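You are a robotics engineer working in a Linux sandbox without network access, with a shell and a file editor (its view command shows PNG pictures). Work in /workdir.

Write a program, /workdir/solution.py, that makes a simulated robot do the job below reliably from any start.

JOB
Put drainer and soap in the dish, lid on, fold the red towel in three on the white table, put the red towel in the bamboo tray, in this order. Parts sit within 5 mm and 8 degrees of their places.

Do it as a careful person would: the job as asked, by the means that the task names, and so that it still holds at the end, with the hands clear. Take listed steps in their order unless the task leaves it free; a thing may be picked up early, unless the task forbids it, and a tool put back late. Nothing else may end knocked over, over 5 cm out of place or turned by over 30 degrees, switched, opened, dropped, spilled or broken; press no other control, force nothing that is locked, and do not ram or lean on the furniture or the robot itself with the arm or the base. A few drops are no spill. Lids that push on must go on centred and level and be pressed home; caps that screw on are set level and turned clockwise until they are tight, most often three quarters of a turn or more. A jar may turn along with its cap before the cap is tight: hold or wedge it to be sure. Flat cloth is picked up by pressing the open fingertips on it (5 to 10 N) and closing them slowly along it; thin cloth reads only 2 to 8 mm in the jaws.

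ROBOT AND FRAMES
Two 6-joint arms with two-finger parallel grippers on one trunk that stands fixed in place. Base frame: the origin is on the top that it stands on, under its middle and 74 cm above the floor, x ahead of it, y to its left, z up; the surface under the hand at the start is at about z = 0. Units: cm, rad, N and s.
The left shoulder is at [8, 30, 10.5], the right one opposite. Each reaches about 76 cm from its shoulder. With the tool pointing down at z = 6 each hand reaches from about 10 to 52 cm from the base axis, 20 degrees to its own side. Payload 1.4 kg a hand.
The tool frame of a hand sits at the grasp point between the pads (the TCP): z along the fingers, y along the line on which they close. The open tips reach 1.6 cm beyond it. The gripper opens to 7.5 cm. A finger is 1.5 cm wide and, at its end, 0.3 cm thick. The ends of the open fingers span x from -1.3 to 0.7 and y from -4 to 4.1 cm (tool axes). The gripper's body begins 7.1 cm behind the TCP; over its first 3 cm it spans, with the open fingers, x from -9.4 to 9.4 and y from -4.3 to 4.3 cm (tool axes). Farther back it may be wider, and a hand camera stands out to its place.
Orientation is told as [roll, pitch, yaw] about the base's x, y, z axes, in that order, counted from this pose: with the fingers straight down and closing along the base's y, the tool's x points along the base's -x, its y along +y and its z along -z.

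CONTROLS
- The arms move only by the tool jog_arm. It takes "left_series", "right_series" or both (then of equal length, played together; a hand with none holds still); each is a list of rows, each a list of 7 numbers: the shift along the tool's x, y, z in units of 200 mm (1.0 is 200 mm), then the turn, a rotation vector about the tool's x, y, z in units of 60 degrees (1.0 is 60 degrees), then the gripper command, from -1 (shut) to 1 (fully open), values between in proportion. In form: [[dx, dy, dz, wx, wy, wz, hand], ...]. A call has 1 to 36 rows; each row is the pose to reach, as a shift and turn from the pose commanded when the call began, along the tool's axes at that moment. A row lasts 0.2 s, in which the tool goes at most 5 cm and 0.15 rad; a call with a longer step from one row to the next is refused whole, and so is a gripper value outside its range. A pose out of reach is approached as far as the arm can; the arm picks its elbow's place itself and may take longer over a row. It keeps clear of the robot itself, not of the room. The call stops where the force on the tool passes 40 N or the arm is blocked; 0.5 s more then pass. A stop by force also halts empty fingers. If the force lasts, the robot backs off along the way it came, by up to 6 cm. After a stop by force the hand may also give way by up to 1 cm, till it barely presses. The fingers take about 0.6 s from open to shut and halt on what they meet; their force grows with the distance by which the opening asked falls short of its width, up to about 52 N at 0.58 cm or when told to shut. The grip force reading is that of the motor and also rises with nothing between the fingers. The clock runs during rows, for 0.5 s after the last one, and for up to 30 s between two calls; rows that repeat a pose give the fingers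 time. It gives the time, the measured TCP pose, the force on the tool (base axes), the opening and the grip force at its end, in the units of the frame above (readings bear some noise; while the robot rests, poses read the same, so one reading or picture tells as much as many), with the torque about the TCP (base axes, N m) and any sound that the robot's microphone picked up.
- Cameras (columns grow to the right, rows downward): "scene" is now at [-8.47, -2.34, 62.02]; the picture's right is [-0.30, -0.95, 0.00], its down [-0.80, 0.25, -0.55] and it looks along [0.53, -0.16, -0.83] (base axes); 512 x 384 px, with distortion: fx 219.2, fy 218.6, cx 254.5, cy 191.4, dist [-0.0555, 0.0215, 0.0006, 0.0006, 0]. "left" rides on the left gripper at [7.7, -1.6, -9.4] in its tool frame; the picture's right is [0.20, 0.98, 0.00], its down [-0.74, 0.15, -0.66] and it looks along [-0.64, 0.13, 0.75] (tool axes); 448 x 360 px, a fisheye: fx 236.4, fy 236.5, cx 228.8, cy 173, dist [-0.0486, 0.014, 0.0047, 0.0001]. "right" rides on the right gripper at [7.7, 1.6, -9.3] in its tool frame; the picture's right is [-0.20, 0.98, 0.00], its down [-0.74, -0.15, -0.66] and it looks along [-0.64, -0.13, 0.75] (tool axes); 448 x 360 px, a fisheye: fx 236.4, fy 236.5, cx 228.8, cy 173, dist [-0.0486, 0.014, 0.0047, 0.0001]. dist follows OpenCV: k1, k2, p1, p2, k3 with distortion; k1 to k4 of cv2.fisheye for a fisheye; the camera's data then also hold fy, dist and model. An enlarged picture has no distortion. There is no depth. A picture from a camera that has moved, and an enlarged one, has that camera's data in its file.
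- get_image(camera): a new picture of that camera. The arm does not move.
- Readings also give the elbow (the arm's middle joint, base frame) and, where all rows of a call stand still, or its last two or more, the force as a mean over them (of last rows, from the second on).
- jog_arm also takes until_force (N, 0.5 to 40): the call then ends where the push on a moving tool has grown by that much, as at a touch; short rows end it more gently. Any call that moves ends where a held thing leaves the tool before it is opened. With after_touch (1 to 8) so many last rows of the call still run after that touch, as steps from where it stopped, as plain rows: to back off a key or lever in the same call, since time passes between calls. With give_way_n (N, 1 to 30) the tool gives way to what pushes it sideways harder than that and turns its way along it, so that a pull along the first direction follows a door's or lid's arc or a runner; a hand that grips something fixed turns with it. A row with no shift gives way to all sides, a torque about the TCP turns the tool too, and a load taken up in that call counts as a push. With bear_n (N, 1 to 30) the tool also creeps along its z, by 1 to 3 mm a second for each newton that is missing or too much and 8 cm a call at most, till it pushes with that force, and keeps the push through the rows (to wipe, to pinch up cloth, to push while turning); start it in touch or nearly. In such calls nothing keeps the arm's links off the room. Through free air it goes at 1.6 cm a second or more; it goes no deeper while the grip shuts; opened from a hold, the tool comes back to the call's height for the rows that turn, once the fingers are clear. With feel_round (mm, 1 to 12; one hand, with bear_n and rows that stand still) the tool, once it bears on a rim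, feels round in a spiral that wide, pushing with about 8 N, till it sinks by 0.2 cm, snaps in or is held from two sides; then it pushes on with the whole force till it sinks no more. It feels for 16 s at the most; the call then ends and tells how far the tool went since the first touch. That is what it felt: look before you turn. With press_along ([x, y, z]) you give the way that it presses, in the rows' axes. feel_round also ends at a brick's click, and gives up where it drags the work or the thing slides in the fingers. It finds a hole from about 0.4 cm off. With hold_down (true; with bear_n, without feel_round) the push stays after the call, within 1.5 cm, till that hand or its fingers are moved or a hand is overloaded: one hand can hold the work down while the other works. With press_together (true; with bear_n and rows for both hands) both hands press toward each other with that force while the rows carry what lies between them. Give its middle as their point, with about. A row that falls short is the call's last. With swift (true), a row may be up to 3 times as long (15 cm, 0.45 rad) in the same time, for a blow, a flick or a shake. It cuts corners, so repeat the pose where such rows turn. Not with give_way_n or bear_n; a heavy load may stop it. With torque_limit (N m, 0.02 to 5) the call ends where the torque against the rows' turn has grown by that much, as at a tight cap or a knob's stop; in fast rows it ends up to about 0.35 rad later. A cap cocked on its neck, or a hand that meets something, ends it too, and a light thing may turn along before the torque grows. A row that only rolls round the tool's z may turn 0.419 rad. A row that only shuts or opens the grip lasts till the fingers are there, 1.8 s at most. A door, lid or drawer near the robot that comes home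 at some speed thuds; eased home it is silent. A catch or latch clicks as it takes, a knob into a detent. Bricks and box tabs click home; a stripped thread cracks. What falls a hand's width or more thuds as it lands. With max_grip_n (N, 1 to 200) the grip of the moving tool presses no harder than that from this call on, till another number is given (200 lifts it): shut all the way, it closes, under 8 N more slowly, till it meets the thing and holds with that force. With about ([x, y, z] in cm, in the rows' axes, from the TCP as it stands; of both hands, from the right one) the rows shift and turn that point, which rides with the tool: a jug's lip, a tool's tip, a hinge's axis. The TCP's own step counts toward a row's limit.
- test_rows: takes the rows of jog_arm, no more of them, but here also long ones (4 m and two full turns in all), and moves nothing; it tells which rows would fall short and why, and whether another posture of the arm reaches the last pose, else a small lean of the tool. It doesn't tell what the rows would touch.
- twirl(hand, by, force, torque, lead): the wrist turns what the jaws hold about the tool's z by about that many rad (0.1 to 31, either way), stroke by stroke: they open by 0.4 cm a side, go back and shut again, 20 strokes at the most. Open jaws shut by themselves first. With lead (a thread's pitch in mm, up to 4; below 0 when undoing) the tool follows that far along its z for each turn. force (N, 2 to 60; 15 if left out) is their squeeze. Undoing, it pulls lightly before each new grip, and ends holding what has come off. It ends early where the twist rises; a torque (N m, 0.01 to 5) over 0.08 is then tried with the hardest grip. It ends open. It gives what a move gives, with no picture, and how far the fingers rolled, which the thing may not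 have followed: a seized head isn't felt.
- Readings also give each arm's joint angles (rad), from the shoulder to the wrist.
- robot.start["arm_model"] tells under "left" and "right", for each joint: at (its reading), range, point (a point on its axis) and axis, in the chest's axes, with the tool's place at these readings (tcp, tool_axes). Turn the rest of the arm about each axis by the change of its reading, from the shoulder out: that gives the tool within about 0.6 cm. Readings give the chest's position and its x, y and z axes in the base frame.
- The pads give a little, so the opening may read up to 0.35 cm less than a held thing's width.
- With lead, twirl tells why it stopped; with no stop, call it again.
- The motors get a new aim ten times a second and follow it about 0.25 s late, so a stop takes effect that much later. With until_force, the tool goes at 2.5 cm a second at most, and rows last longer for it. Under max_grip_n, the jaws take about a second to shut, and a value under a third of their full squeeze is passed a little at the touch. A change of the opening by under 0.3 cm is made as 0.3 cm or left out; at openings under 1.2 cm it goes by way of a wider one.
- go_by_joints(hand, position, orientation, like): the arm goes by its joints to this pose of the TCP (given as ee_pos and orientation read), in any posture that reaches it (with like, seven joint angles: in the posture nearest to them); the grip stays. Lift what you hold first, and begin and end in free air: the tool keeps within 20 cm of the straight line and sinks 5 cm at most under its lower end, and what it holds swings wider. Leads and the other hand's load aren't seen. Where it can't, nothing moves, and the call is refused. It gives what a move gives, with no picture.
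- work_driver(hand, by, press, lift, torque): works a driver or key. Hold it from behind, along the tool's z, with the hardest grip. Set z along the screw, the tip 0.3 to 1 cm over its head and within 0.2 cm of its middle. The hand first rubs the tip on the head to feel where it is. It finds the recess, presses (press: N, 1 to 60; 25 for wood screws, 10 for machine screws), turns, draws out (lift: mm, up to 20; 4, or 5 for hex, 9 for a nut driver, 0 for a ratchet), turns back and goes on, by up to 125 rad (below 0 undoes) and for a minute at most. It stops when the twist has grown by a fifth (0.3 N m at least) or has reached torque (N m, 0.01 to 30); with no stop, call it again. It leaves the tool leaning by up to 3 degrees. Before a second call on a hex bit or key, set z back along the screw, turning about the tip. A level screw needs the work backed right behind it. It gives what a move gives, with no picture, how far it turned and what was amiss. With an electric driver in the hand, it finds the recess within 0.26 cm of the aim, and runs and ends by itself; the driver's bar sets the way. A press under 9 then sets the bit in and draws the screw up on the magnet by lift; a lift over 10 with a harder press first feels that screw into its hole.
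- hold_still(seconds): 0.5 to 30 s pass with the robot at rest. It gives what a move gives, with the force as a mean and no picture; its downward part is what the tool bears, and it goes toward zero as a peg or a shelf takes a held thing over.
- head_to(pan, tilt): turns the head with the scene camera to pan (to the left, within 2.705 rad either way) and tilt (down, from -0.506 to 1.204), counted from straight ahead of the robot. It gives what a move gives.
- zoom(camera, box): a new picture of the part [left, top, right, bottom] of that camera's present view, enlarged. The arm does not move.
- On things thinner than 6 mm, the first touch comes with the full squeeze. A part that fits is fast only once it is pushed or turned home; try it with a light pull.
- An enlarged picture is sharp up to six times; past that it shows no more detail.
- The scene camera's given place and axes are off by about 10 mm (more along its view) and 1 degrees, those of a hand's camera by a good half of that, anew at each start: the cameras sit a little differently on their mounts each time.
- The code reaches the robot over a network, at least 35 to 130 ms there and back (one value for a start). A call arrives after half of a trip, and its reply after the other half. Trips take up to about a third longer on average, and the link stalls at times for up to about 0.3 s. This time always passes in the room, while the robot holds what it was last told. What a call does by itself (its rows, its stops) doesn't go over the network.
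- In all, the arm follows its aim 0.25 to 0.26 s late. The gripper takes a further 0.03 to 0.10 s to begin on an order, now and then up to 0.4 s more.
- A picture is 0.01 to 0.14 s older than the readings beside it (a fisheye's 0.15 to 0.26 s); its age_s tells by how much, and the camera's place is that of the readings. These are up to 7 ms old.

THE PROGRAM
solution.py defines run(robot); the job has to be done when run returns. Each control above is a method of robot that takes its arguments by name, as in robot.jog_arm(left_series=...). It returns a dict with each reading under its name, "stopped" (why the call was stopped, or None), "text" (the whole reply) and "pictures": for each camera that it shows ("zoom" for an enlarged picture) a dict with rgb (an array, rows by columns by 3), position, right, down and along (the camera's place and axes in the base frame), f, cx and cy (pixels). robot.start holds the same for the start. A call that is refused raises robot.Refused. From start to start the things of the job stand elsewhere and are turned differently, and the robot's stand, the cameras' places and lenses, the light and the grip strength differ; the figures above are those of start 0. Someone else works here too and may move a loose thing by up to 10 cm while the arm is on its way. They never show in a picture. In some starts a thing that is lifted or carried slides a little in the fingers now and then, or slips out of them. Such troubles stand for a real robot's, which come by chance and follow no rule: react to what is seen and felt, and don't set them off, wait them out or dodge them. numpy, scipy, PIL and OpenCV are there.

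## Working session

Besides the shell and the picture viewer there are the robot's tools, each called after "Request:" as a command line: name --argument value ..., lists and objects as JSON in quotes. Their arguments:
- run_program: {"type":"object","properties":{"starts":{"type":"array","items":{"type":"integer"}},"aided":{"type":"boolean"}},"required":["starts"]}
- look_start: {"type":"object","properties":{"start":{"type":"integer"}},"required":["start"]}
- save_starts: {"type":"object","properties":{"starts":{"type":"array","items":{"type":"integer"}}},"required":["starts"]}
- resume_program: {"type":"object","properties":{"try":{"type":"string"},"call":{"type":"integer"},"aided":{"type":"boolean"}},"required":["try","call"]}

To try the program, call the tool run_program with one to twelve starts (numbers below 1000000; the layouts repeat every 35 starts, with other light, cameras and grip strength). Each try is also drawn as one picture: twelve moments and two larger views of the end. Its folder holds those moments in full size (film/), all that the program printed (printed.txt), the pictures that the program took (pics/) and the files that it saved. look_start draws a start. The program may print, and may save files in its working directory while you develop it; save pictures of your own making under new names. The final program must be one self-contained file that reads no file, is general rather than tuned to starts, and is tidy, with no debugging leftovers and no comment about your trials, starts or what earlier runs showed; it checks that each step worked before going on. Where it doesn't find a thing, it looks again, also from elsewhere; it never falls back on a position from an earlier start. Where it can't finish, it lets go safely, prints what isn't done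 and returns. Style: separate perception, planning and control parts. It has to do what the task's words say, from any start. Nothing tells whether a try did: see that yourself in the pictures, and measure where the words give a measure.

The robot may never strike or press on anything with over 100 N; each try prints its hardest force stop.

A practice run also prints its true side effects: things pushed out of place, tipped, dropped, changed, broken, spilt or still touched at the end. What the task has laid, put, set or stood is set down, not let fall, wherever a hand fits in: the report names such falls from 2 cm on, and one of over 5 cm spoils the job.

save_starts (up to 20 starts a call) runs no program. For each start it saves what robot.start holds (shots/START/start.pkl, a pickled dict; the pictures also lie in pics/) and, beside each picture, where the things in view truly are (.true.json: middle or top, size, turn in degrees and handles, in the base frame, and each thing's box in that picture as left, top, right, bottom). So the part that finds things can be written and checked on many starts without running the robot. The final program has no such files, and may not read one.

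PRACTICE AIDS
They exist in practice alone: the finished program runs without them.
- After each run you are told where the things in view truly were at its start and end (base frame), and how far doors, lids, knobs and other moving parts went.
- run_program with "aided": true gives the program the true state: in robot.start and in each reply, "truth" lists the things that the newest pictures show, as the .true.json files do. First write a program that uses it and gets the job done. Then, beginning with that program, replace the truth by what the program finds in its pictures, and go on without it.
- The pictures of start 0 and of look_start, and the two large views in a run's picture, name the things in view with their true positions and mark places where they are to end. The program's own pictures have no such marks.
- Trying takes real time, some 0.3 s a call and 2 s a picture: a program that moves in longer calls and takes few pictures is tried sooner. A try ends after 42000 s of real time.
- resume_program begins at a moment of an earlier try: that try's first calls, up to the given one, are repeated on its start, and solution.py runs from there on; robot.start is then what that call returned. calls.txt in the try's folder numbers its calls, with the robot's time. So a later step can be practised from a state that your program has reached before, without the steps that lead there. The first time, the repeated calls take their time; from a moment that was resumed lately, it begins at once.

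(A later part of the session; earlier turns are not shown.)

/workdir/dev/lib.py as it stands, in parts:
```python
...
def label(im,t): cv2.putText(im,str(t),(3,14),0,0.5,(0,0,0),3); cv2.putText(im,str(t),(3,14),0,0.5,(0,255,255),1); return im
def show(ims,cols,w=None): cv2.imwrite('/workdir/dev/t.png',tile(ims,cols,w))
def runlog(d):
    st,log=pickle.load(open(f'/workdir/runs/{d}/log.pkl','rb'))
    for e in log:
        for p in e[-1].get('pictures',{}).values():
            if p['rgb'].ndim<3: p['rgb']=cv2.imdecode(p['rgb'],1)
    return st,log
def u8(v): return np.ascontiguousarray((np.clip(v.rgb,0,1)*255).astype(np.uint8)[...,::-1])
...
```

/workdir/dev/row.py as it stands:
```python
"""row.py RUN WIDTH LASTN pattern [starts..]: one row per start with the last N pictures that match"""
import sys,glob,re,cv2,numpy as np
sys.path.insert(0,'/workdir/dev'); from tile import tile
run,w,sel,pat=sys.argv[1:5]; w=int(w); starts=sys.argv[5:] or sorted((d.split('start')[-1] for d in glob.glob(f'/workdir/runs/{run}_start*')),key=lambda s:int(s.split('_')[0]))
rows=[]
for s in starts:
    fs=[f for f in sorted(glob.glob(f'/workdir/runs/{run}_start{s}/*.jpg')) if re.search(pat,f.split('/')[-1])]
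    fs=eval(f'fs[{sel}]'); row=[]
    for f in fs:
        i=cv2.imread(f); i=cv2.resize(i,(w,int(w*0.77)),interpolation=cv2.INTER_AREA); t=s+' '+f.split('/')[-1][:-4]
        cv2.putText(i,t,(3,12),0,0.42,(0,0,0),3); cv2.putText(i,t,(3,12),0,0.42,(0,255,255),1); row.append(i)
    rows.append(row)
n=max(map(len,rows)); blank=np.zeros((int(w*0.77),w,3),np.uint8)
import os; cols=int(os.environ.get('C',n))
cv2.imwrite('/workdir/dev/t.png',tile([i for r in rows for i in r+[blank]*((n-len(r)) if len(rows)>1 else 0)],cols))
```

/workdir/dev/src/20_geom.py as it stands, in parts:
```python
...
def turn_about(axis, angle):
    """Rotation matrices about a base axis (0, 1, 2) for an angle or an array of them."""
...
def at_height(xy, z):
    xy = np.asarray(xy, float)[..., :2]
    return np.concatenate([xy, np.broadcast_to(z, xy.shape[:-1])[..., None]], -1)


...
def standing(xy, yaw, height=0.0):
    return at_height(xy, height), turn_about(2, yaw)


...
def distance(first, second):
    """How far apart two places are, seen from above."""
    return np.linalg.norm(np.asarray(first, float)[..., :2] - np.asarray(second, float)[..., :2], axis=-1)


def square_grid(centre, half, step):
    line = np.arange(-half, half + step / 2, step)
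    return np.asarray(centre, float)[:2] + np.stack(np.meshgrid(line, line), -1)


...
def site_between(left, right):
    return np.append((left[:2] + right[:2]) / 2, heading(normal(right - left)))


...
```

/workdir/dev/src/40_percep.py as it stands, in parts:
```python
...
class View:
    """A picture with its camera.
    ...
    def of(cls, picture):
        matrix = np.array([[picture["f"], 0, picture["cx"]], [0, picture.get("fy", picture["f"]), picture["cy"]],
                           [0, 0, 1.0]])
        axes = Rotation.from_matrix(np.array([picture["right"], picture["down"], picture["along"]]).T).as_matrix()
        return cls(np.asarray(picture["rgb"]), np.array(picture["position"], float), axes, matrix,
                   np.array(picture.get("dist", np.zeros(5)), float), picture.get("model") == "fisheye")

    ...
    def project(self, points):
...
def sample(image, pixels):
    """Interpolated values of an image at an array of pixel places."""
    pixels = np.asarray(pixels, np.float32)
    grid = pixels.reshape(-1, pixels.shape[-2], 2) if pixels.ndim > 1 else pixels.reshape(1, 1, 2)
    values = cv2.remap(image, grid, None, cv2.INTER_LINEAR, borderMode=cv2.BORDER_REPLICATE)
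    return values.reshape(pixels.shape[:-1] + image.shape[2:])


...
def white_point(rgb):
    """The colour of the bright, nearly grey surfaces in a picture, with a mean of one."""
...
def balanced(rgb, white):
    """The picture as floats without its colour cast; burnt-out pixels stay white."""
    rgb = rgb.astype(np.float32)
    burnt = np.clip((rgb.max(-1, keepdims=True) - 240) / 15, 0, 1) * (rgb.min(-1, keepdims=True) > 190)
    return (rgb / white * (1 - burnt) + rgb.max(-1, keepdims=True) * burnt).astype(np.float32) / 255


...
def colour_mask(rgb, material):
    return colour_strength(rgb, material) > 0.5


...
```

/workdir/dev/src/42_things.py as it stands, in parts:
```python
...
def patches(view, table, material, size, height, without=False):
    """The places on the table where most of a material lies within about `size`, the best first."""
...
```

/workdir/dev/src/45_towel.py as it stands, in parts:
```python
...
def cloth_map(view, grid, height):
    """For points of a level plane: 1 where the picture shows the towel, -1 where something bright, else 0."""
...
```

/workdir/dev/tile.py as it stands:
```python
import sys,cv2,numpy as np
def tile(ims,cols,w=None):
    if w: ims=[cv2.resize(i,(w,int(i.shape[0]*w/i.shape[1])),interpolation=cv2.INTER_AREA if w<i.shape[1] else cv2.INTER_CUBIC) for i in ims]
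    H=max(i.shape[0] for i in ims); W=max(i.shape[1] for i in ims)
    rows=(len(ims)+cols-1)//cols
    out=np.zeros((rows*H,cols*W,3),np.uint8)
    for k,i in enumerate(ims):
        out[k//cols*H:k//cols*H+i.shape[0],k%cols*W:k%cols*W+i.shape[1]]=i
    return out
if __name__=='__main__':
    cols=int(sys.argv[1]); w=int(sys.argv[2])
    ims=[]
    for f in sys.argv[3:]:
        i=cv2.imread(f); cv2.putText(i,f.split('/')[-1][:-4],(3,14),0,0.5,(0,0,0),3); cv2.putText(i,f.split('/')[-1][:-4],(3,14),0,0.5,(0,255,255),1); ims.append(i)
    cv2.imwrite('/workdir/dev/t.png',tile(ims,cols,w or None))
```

View /workdir/dev/t.png

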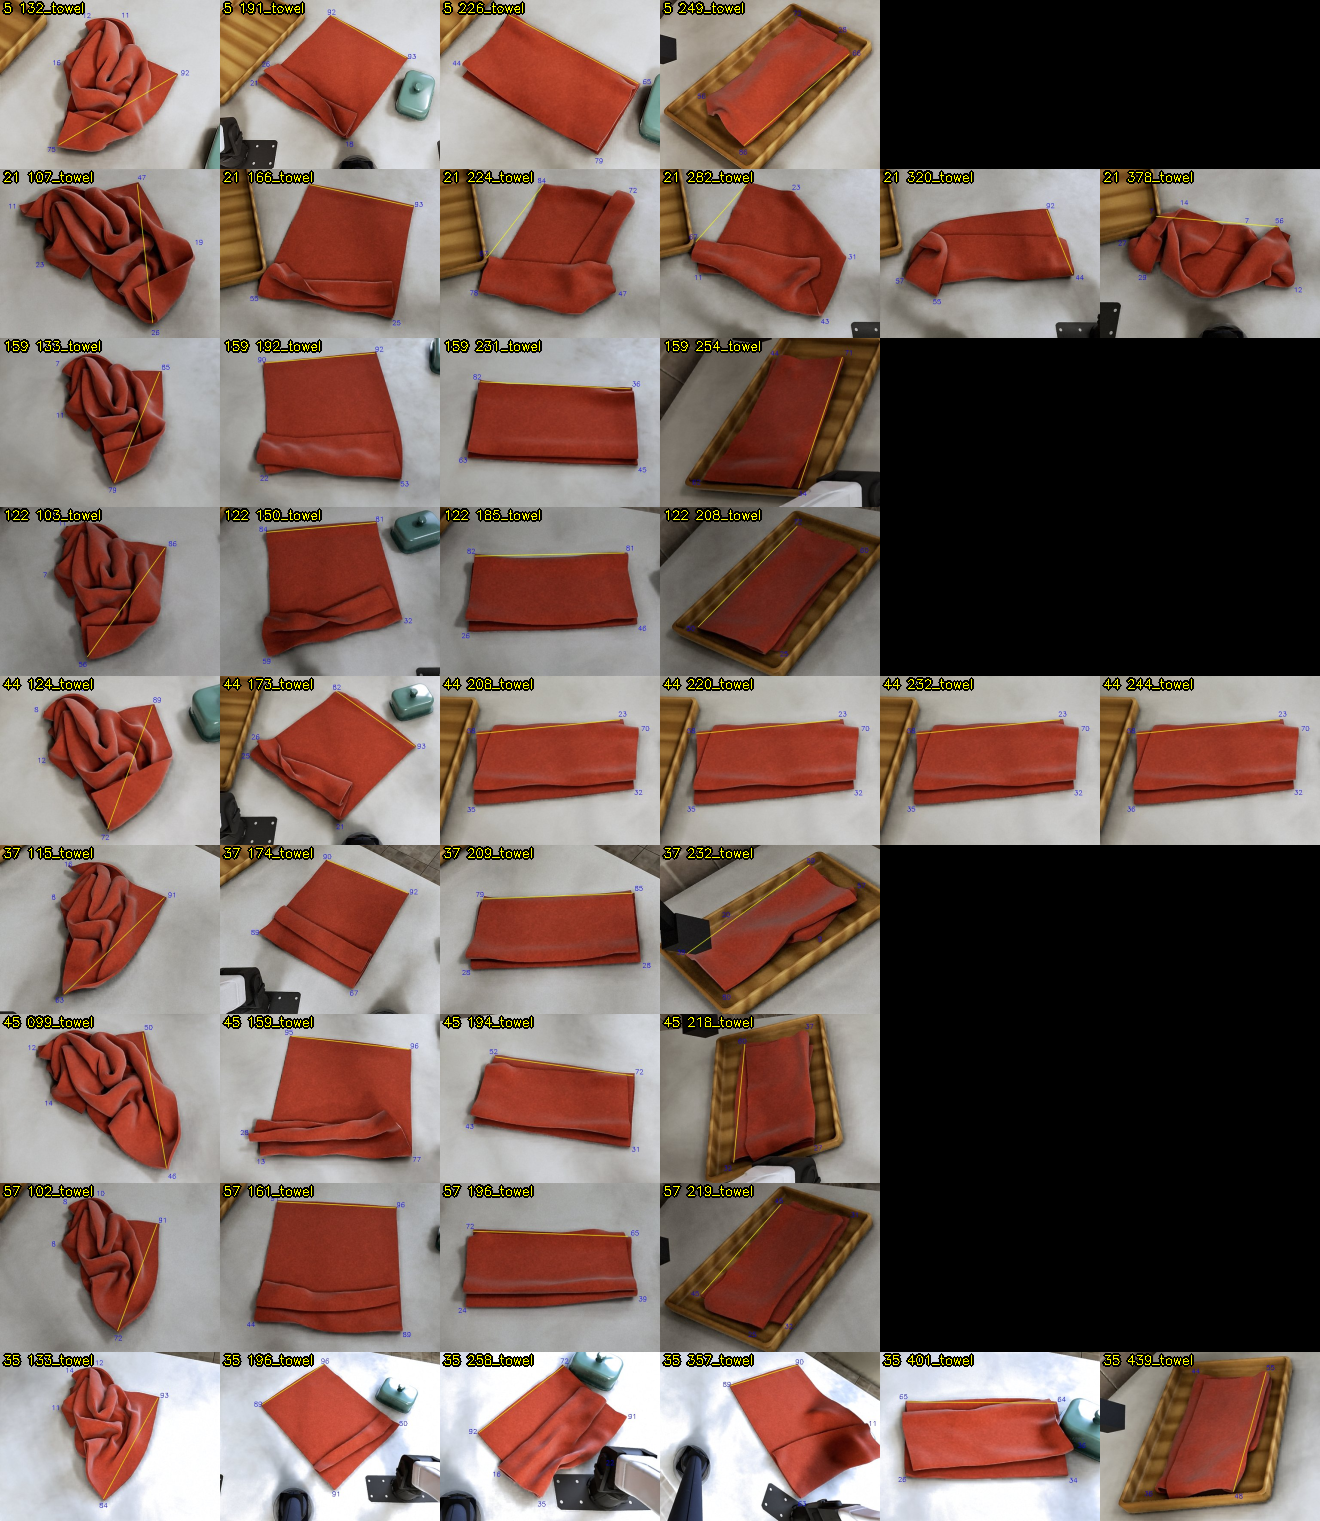

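```bash
cd /workdir; for s in 5 37 35 159 122 45 57; do echo == $s; grep -E ' T (leg|look)| stow ' runs/023_start$s/out.txt | tail -5 | cut -d' ' -f1,3-; done; python3 dev/row.py 023 300 '-5:' 'leg|lifted|towel|released' 5 37 35 159 122 45
```

```text
== 5
226 T look [[25.4,-10.0,2.0],[41.2,13.4,2.7],[28.5,22.3,0.3],[13.7,-3.0,0.3]] 0.34 3.40
226 stow 0.70 1.00 [40.75,37.74,2.6] [0.00]
238 T leg [[61.8,27.1,9.5],[55.3,33.4,30.7],[49.0,30.6,28.2],[52.9,26.5,2.3]] 0.09 34.50
240 T leg [[56.2,35.6,2.7],[31.8,47.4,3.6],[29.3,42.6,0.9],[53.5,26.2,0.9]] 0.32 7.30
249 T look [[56.0,35.8,2.6],[31.4,49.1,1.0],[29.3,42.5,0.9],[53.4,26.3,0.9]] 0.34 5.20
== 37
209 T look [[46.0,1.3,1.4],[44.5,29.7,1.2],[30.6,28.9,0.3],[32.5,-0.3,0.3]] 0.34 3.10
209 stow 0.68 1.64 [55.87,55.05,2.48] [-0.30]
221 T leg [[76.9,46.7,13.3],[68.0,51.0,30.9],[62.4,44.3,26.8],[66.5,40.0,7.1]] 0.10 34.80
223 T leg [[70.9,53.1,3.3],[50.1,68.8,8.9],[52.9,63.1,0.9],[65.5,42.7,0.9]] 0.30 8.90
232 T look [[70.9,53.1,3.3],[48.4,70.9,1.2],[52.9,63.1,0.9],[65.4,42.7,0.9]] 0.32 4.80
== 35
401 T look [[27.3,-29.2,0.3],[26.8,-0.2,1.1],[40.0,0.6,1.5],[43.2,-28.2,2.2]] 0.37 4.60
401 stow 0.39 1.63 [47.11,46.6,3.25] [-0.20]
422 T leg [[62.5,41.6,4.9],[61.4,47.5,27.3],[60.5,51.5,31.4],[67.5,53.3,10.1]] 0.09 34.30
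424 T leg [[61.7,39.8,0.9],[36.1,45.1,0.8],[34.6,49.4,3.8],[59.1,52.9,2.5]] 0.32 7.60
439 T look [[61.7,39.8,0.9],[36.2,45.1,0.8],[30.1,49.7,0.9],[59.1,52.9,2.5]] 0.36 3.60
== 159
231 T look [[41.5,-16.6,2.1],[44.3,12.3,2.5],[28.7,13.6,0.3],[26.9,-16.1,0.3]] 0.35 3.20
231 stow 0.17 1.50 [29.47,52.11,3.06] [0.00]
243 T leg [[51.7,56.6,12.2],[43.3,56.7,33.7],[41.5,46.2,28.4],[45.5,47.4,5.9]] 0.08 36.10
245 T leg [[41.0,60.5,3.1],[17.4,60.2,5.8],[13.1,48.5,0.9],[41.5,47.8,0.9]] 0.29 7.20
254 T look [[41.0,60.5,3.1],[12.5,61.2,3.8],[11.9,45.6,0.9],[41.4,47.8,0.9]] 0.34 4.10
== 122
185 T look [[47.0,-13.7,1.6],[47.0,15.3,1.2],[32.6,15.3,0.3],[34.0,-14.2,0.3]] 0.34 3.20
185 stow 0.14 1.59 [48.9,40.04,2.73] [0.00]
197 T leg [[71.5,37.6,11.4],[64.9,39.8,31.8],[58.8,27.8,29.0],[63.4,29.7,5.8]] 0.10 35.00
199 T leg [[64.9,43.1,0.9],[38.9,52.4,5.5],[33.1,39.5,0.9],[60.9,31.1,1.1]] 0.33 7.60
208 T look [[64.9,43.1,0.9],[37.8,54.5,1.1],[32.7,37.9,0.9],[60.9,31.1,1.1]] 0.37 3.30
== 45
194 T look [[44.1,14.2,1.6],[41.7,-13.9,1.4],[25.8,-13.3,0.3],[30.9,15.9,0.5]] 0.38 2.70
194 stow 0.37 1.39 [31.11,44.11,3.48] [0.00]
207 T leg [[43.7,52.9,34.0],[49.0,54.7,9.9],[50.4,43.2,5.7],[44.0,42.1,30.9]] 0.09 35.80
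209 T leg [[19.1,44.7,5.7],[40.8,53.4,2.6],[43.3,38.7,0.9],[17.8,34.4,4.0]] 0.31 7.50
218 T look [[14.1,42.8,1.0],[40.9,53.4,2.6],[43.3,38.7,0.9],[17.0,31.8,1.0]] 0.36 3.20
== 57
196 T look [[46.7,-16.7,1.4],[45.2,11.0,1.9],[33.0,11.8,0.3],[35.0,-17.4,0.3]] 0.34 3.70
196 stow 0.15 1.58 [47.27,39.08,2.74] [0.00]
208 T leg [[68.7,38.3,11.4],[62.4,38.2,33.0],[56.5,27.8,26.7],[61.2,27.2,5.0]] 0.10 34.50
210 T leg [[61.6,41.4,3.0],[39.6,48.3,5.9],[31.7,35.6,0.9],[59.4,25.7,0.9]] 0.33 7.60
219 T look [[61.6,41.4,3.0],[35.0,49.9,0.9],[31.4,34.2,0.9],[59.4,25.7,0.9]] 0.37 3.40
```

View /workdir/dev/t.png

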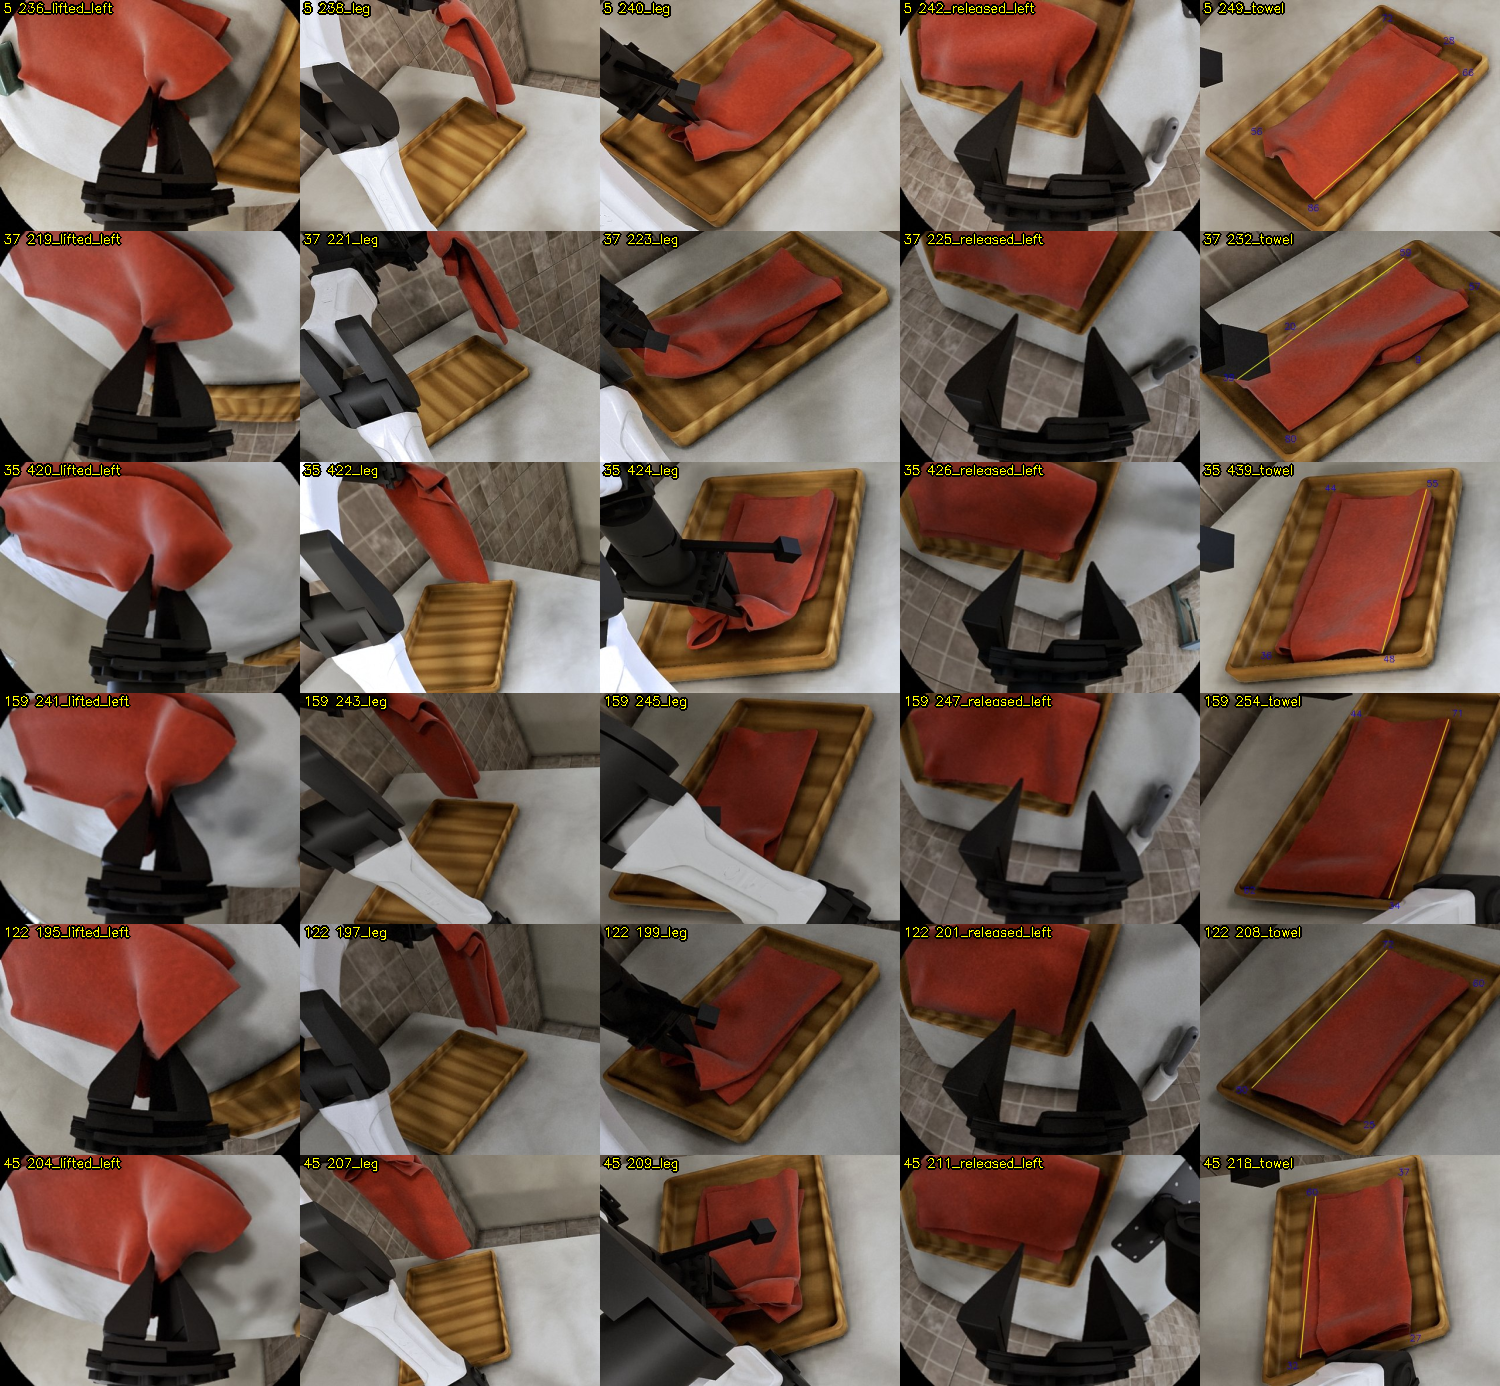

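```bash
cd /workdir; for s in 44 45 35 159; do echo == $s; n=$(grep -n 'fold site' runs/023_start$s/out.txt | tail -1 | cut -d: -f1); tail -n +$n runs/023_start$s/out.txt | grep -E 'lower| T |pressed' | head -9 | cut -d' ' -f1,3-; done; grep -E '^166 ' runs/023_start21/out.txt; cd dev; cat > t29.py <<'E'
from lib import *
ims=[]
for s,k in ((44,211),(35,404),(35,413),(37,212),(5,195),(122,154)):
    st,log=runlog(f'023_start{s}'); v=View.of(list(log[k-1][-1]['pictures'].values())[0]); v.rgb=balanced(v.rgb,white_point(v.rgb)); im=u8(v); m=colour_mask(v.rgb,'red'); im[m&~ndimage.binary_erosion(m)]=(0,255,255); ims.append(label(im,s))
st,log=runlog('023_start35')
for e in [e for e in log if e[1]=='get_image' and e[2]['camera']=='scene' and 125<e[0]<200][:2]:
    v=View.of(e[-1]['pictures']['scene']); v.rgb=balanced(v.rgb,white_point(v.rgb)); im=u8(v); m=colour_mask(v.rgb,'teal'); im[m&~ndimage.binary_erosion(m)]=(0,0,255); ims.append(im)
show(ims,4,380)
E
python3 t29.py
```

```text
== 44
179 pressed {left:[[0.24,-0.64,0.35],[3.50,-2.40,13.40]],right:[[-0.11,-0.19,0.43],[1.50,1.20,15.70]]}
187 T leg [[28.9,-4.4,45.0],[27.4,24.0,46.0],[25.6,28.1,3.5],[29.7,-0.7,0.8]] 0.08 47.30
189 T leg [[44.9,-4.8,34.4],[43.9,24.0,35.6],[29.7,27.5,0.3],[29.6,-1.8,0.3]] 0.34 37.00
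191 lower edge [30.0,10.0,0.0] [29.65,12.9,-0.0] 29.40 0.94 0.95
193 T leg [[45.4,-2.1,27.3],[44.5,26.6,29.9],[28.4,27.8,0.3],[31.5,-1.4,0.3]] 0.39 31.50
195 T leg [[27.8,-2.5,12.9],[27.2,26.5,13.4],[28.4,27.8,0.3],[31.5,-1.4,0.3]] 0.41 15.30
197 T leg [[41.7,-2.4,3.2],[41.6,26.6,3.3],[28.4,27.8,0.3],[31.5,-1.4,0.3]] 0.37 5.20
208 T look [[45.6,-2.4,0.8],[46.3,26.4,0.3],[28.4,27.8,0.3],[31.5,-1.4,0.3]] 0.39 2.50
220 T look [[45.6,-2.4,0.8],[46.3,26.4,0.3],[28.4,27.8,0.3],[31.5,-1.4,0.3]] 0.39 2.50
== 45
165 pressed {left:[[-0.22,0.18,0.17],[-6.20,1.80,6.80]],right:[[0.06,-0.07,0.19],[6.50,4.10,10.40]]}
173 T leg [[29.9,16.3,46.2],[25.0,-11.2,46.8],[22.0,-13.0,2.5],[24.4,16.1,1.9]] 0.11 47.60
175 T leg [[46.9,13.3,36.2],[41.8,-14.3,36.4],[26.3,-13.3,0.3],[29.3,16.2,0.5]] 0.39 37.20
177 lower edge [30.0,2.0,-0.17] [27.8,1.5,-0.11] 29.92 0.96 0.95
179 T leg [[44.5,14.0,29.8],[41.1,-13.6,29.7],[25.7,-13.3,0.3],[30.9,15.9,0.5]] 0.37 30.90
181 T leg [[27.1,16.1,13.8],[23.8,-12.1,13.6],[25.8,-13.3,0.3],[30.9,15.9,0.5]] 0.45 15.20
183 T leg [[41.5,14.6,3.3],[38.5,-13.5,3.2],[25.8,-13.3,0.3],[30.9,15.9,0.5]] 0.37 4.70
194 T look [[44.1,14.2,1.6],[41.7,-13.9,1.4],[25.8,-13.3,0.3],[30.9,15.9,0.5]] 0.38 2.70
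200 pressed {left:[[-0.52,-1.91,0.83],[-4.60,3.30,5.60]]}
== 35
363 pressed {left:[[0.28,0.36,0.29],[0.20,-1.20,16.40]],right:[[-0.23,0.04,0.07],[2.80,3.10,14.60]]}
371 T leg [[24.2,-30.8,3.3],[24.8,-2.1,0.8],[25.4,0.4,45.1],[25.7,-26.9,47.3]] 0.09 47.70
373 T leg [[28.1,-29.2,0.4],[25.3,-0.5,1.1],[42.2,1.8,35.3],[42.5,-26.6,36.4]] 0.37 37.30
375 lower edge [28.0,-12.0,0.0] [26.75,-14.9,0.1] 29.14 0.93 0.95
377 T leg [[27.5,-29.4,0.3],[26.6,-0.3,1.1],[40.3,0.8,28.7],[43.4,-27.8,30.3]] 0.37 31.40
379 T leg [[27.5,-29.4,0.3],[26.7,-0.3,1.1],[23.3,-1.1,12.1],[26.4,-29.7,13.8]] 0.43 15.20
381 T leg [[27.5,-29.3,0.3],[26.8,-0.2,1.1],[37.8,0.4,1.7],[40.5,-28.3,2.8]] 0.37 5.00
401 T look [[27.3,-29.2,0.3],[26.8,-0.2,1.1],[40.0,0.6,1.5],[43.2,-28.2,2.2]] 0.37 4.60
407 pressed {left:[[0.14,0.01,0.75],[-3.70,9.90,11.30]]}
== 159
198 pressed {left:[[0.02,0.17,0.15],[1.70,-1.80,9.90]],right:[[0.18,-0.11,0.53],[7.90,1.70,14.20]]}
206 T leg [[28.2,-18.8,44.7],[24.1,7.6,48.2],[23.1,14.1,3.5],[24.9,-15.1,0.3]] 0.11 48.20
208 T leg [[44.6,-18.8,34.6],[42.1,7.7,38.7],[27.9,13.8,0.3],[27.0,-15.9,0.3]] 0.40 38.70
210 lower edge [30.0,-4.0,0.0] [27.35,-0.95,-0.04] 29.72 0.96 0.96
212 T leg [[42.4,-16.3,28.6],[41.3,9.7,31.8],[28.7,13.6,0.3],[26.8,-16.0,0.3]] 0.38 31.80
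214 T leg [[24.2,-16.2,13.1],[25.2,10.8,16.2],[28.7,13.6,0.3],[26.8,-16.0,0.3]] 0.43 16.20
216 T leg [[39.2,-16.4,2.6],[40.0,10.1,6.0],[28.7,13.6,0.3],[26.8,-16.0,0.3]] 0.35 6.00
231 T look [[41.5,-16.6,2.1],[44.3,12.3,2.5],[28.7,13.6,0.3],[26.9,-16.1,0.3]] 0.35 3.20
237 pressed {left:[[0.05,-2.2,0.98],[0.30,0.90,5.50]]}
166 164s/622 towel [[34.13,-3.61],2.86,36.09,31.26] 1014.72 1 False
166 164s/622 T look [[46.7,-23.7,0.3],[54.6,4.9,0.3],[28.5,9.9,1.0],[18.4,-14.2,1.7]] 0.73 4.10
166 164s/623 spread site [44.0,-4.0,-0.17] 0.20
166 164s/626 pinch left [52.75,3.33] 0.51 1.44
```

View /workdir/dev/t.png

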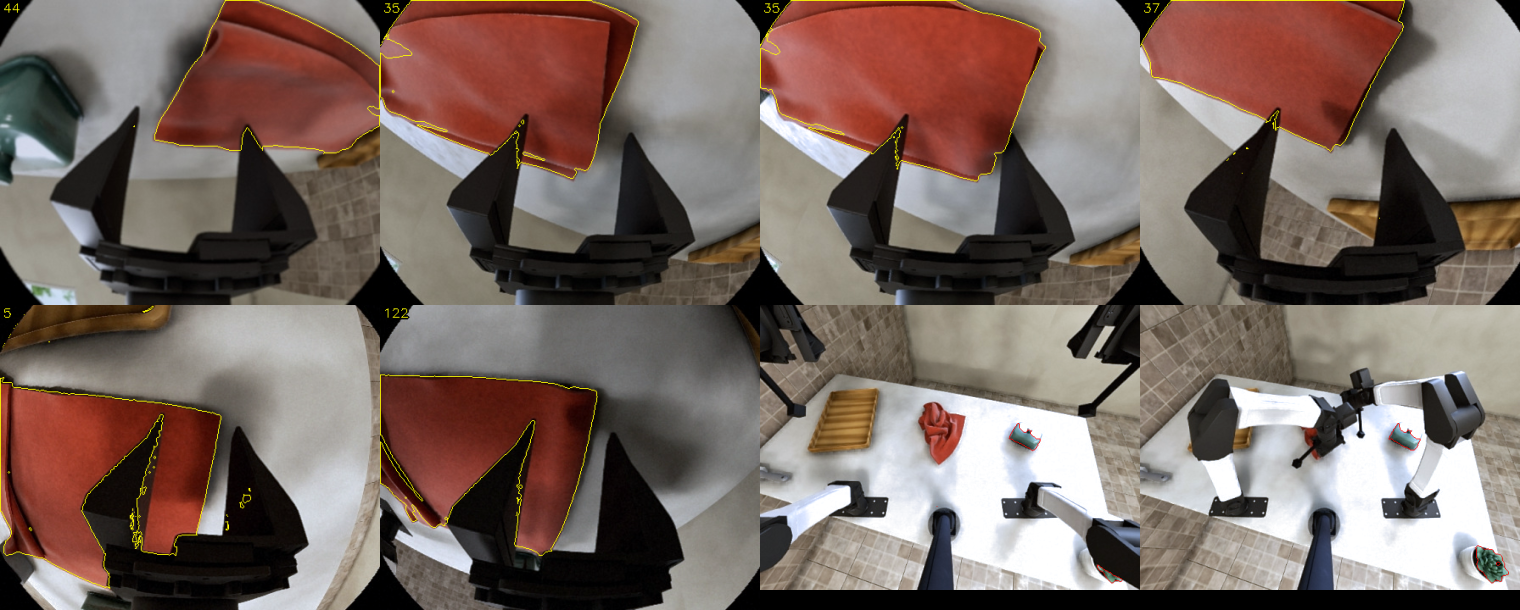

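```bash
cd /workdir; grep -E 'table|found' runs/023_start35/out.txt | sed -n '1p;14,36p' | cut -d' ' -f1,3-; cd dev; cat > t29.py <<'E'
from lib import *
st,log=runlog('023_start35'); table=standing((31.8,7.7),np.radians(76))
for e in [e for e in log if e[1]=='get_image' and e[2]['camera']=='scene' and 105<e[0]<260][:14]:
    v=View.of(e[-1]['pictures']['scene']); w=white_point(v.rgb); v.rgb=balanced(v.rgb,w); v.hidden=np.zeros(v.rgb.shape[:2],bool); print(e[0],w,patches(v,table,'teal',5,6.0).tolist())
E
python3 t29.py
```

```text
6 table [31.55,7.34,0.0] 76.00 [0.96,0.58,-0.25,0.0,0.0,-0.01]
61 found drainer 0.72 [35.99,-34.76,0.6]
86 found dish 0.92 [36.15,-34.75,0.0]
87 found lid 1.00 [18.56,-16.88,0.0]
89 found soap 0.77 [35.87,-34.83,1.9]
90 found drainer 0.84 [36.0,-34.76,0.6]
122 found dish 0.85 [36.14,-34.75,0.0]
123 found lid 1.00 [36.01,-34.7,0.5]
125 found tray 1.00 [47.1,46.6,-0.0]
130 found dish 0.85 [36.13,-34.75,0.0]
131 found lid 1.00 [36.0,-34.71,0.5]
188 found tray 1.00 [47.09,46.59,-0.0]
193 found dish 0.77 [36.14,-34.75,0.0]
194 found lid 1.00 [36.01,-34.7,0.5]
250 found tray 1.00 [47.1,46.6,-0.0]
255 found dish 0.88 [36.27,-34.97,0.0]
256 found lid 1.00 [36.0,-34.71,0.5]
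312 found tray 1.00 [47.11,46.6,-0.0]
317 found dish 0.57 [-9.53,-52.09,-0.0]
321 found lid 0.50 None
329 found lid 0.50 None
335 found lid 0.50 None
343 found lid 0.50 None
350 found lid 0.50 None
117 [1.1  1.02 0.87] [[32.0, -30.0], [7.5, 3.5], [-12.5, -42.5], [15.0, -25.0]]
124 [1.1  1.02 0.87] [[32.0, -30.0], [7.5, 3.5], [-12.5, -42.5], [15.0, -25.0]]
132 [1.1  1.02 0.87] [[32.0, -30.0], [7.5, 3.5], [-12.5, -42.5], [20.0, -25.0]]
146 [1.11 1.02 0.87] [[32.0, -30.0], [-10.0, -44.0], [7.0, 3.0], [54.0, -2.0]]
148 [1.1  1.02 0.89] [[32.5, -30.0], [-10.0, -44.0]]
152 [1.1  1.02 0.88] [[32.0, -30.5], [-10.0, -44.0], [6.5, 3.0]]
158 [1.1  1.02 0.88] [[32.0, -30.5], [-10.0, -44.0], [6.0, 2.5]]
164 [1.1  1.02 0.88] [[32.0, -30.5], [-10.0, -44.0]]
167 [1.1  1.02 0.88] [[32.0, -30.5], [-10.0, -44.0]]
169 [1.1  1.02 0.88] [[32.0, -30.5], [-10.0, -44.0], [6.5, 3.0]]
171 [1.1  1.02 0.88] [[32.0, -30.5], [-10.0, -44.0], [6.0, 3.0]]
173 [1.1  1.02 0.88] [[32.0, -30.5], [-10.0, -44.0], [6.5, 3.0]]
175 [1.1  1.02 0.88] [[32.0, -30.5], [-10.0, -44.0], [6.5, 3.5]]
177 [1.1  1.02 0.88] [[32.0, -30.5], [-10.0, -44.0], [7.0, 3.5], [15.0, -25.0]]
```

```bash
cd /workdir/dev; cat > t30.py <<'E'
from lib import *
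import re,collections
for d in sorted(glob.glob('/workdir/runs/023_start*')):
    site=None
    for l in open(d+'/out.txt'):
        w=l.split()
        if len(w)>3 and w[2]=='SLANT': site=np.array(eval(w[4])); sl=w[3]
        if len(w)>3 and w[2:4]==['T','look'] and site is not None:
            C=np.array(eval(w[4])); L=(C[:,:2]-site[:2])@turn_about(2,site[2])[:2,:2]; f=L[np.argsort(-L[:,0])[:2]]; f=f[np.argsort(-f[:,1])]
            print(d[-8:],sl,site,site_between(*f),round(distance(*f),1)); site=None
S=collections.defaultdict(list)
for d in sorted(glob.glob('/workdir/runs/023_start*')):
    seen=set()
    for l in open(d+'/out.txt'):
        w=l.split()
        if len(w)>3 and w[2]=='PARTS': break
        if len(w)>3 and w[2]=='found' and (w[3],w[4][:3]) not in seen: S[w[3]].append(float(w[4])); seen.add((w[3],w[4][:3]))
for k,v in S.items(): print(k,sorted(v)[:14])
E
python3 t30.py; cd ..; C=8 python3 dev/row.py 023 190 '8:16' 'leg' 21 35
```

```text
start122 6.50 [42.    2.    0.17] [ 1.93 -4.14 -0.06] 29.7
start159 6.50 [46.  0.  0.] [5.4  1.6  0.13] 29.8
_start21 6.50 [44.   -4.   -0.17] [ 7.47 -4.2  -0.1 ] 29.7
_start21 6.50 [44.   -4.   -0.17] [ 3.11 -4.23  0.25] 19.1
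_start21 6.50 [44.   -4.   -0.17] [-8.   -1.58 -0.88] 22.8
_start21 -6.50 [44.   -4.   -0.17] [ -7.09 -21.97  -1.1 ] 9.6
_start21 -6.50 [44.   -4.   -0.17] [-18.55  -6.58   0.06] 14.8
_start35 0.00 [36.  -2.   0.7] [ 6.46 -2.11 -0.01] 29.8
_start35 0.00 [34.  -8.   0.7] [-9.64 -1.75 -0.01] 29.1
_start35 0.00 [ 40.   -12.     0.87] [4.73 0.98 0.05] 29.7
_start37 0.00 [42.    6.   -0.52] [3.17 1.7  0.05] 29.8
_start44 6.50 [36.   2.  -0.7] [ 4.67 -3.91  0.03] 28.8
_start45 -0.00 [46.  0.  0.] [-0.4  -5.85 -0.15] 29.8
3_start5 6.50 [40.    2.   -0.52] [ 4.4  -3.36 -0.09] 29.7
_start57 0.00 [46.  0.  0.] [ 5.9  -2.7  -0.07] 29.9
tray [0.94, 0.96, 0.98, 0.99, 0.99, 1.0, 1.0, 1.0, 1.0, 1.0, 1.0, 1.0]
dish [0.72, 0.81, 0.83, 0.84, 0.85, 0.89, 0.89, 0.9, 0.9, 0.91, 0.93, 0.98, 0.99, 0.99]
lid [0.5, 0.71, 0.94, 1.0, 1.0, 1.0, 1.0, 1.0, 1.0, 1.0, 1.0, 1.0, 1.0, 1.0]
soap [0.77, 0.85, 0.89, 0.91, 0.97, 0.98, 0.98, 0.99, 0.99, 0.99, 0.99, 0.99, 0.99, 1.0]
drainer [0.5, 0.59, 0.6, 0.64, 0.71, 0.76, 0.78, 0.81, 0.81, 0.82, 0.84, 0.87, 0.88, 0.89]
```

View /workdir/dev/t.png

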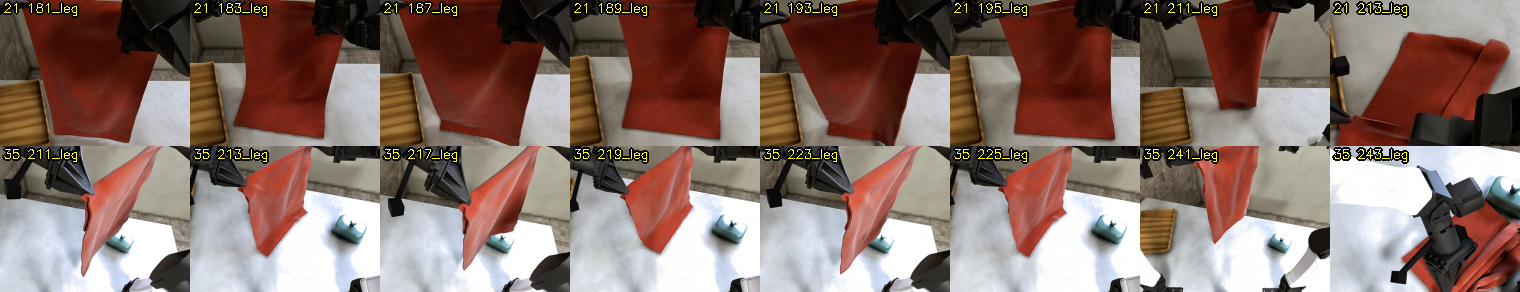

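```bash
cd /workdir; grep -E '^(208|211) ' runs/023_start44/out.txt; cd dev; cat > t29.py <<'E'
from lib import *
st,log=runlog('023_start44'); v=View.of(list(log[210][-1]['pictures'].values())[0]); v.rgb=balanced(v.rgb,white_point(v.rgb))
g=square_grid((38,0),12,0.06); a=(sample(v.rgb,v.project(at_height(g,0.5)))*255).astype(np.uint8)[...,::-1].copy(); b=((cloth_map(v,g,0.5)+1)*127).astype(np.uint8)
show([a,cv2.cvtColor(b,cv2.COLOR_GRAY2BGR)],2); print(v.position)
E
python3 t29.py
```

```text
208 263s/897 towel [[38.69,13.65],1.64,33.20,18.74] 549.06 0 True
208 263s/897 T look [[45.6,-2.4,0.8],[46.3,26.4,0.3],[28.4,27.8,0.3],[31.5,-1.4,0.3]] 0.39 2.50
208 263s/898 stow 1.03 4.78 [34.71,44.69,6.24] [0.40]
208 263s/898 pinch left [39.7,-0.51] 0.47 0.61
211 270s/904 aimed left [-0.14,1.95] 0.34
211 270s/904 failed the towel is not where it was seen
[28.67 -4.6   9.39]
```

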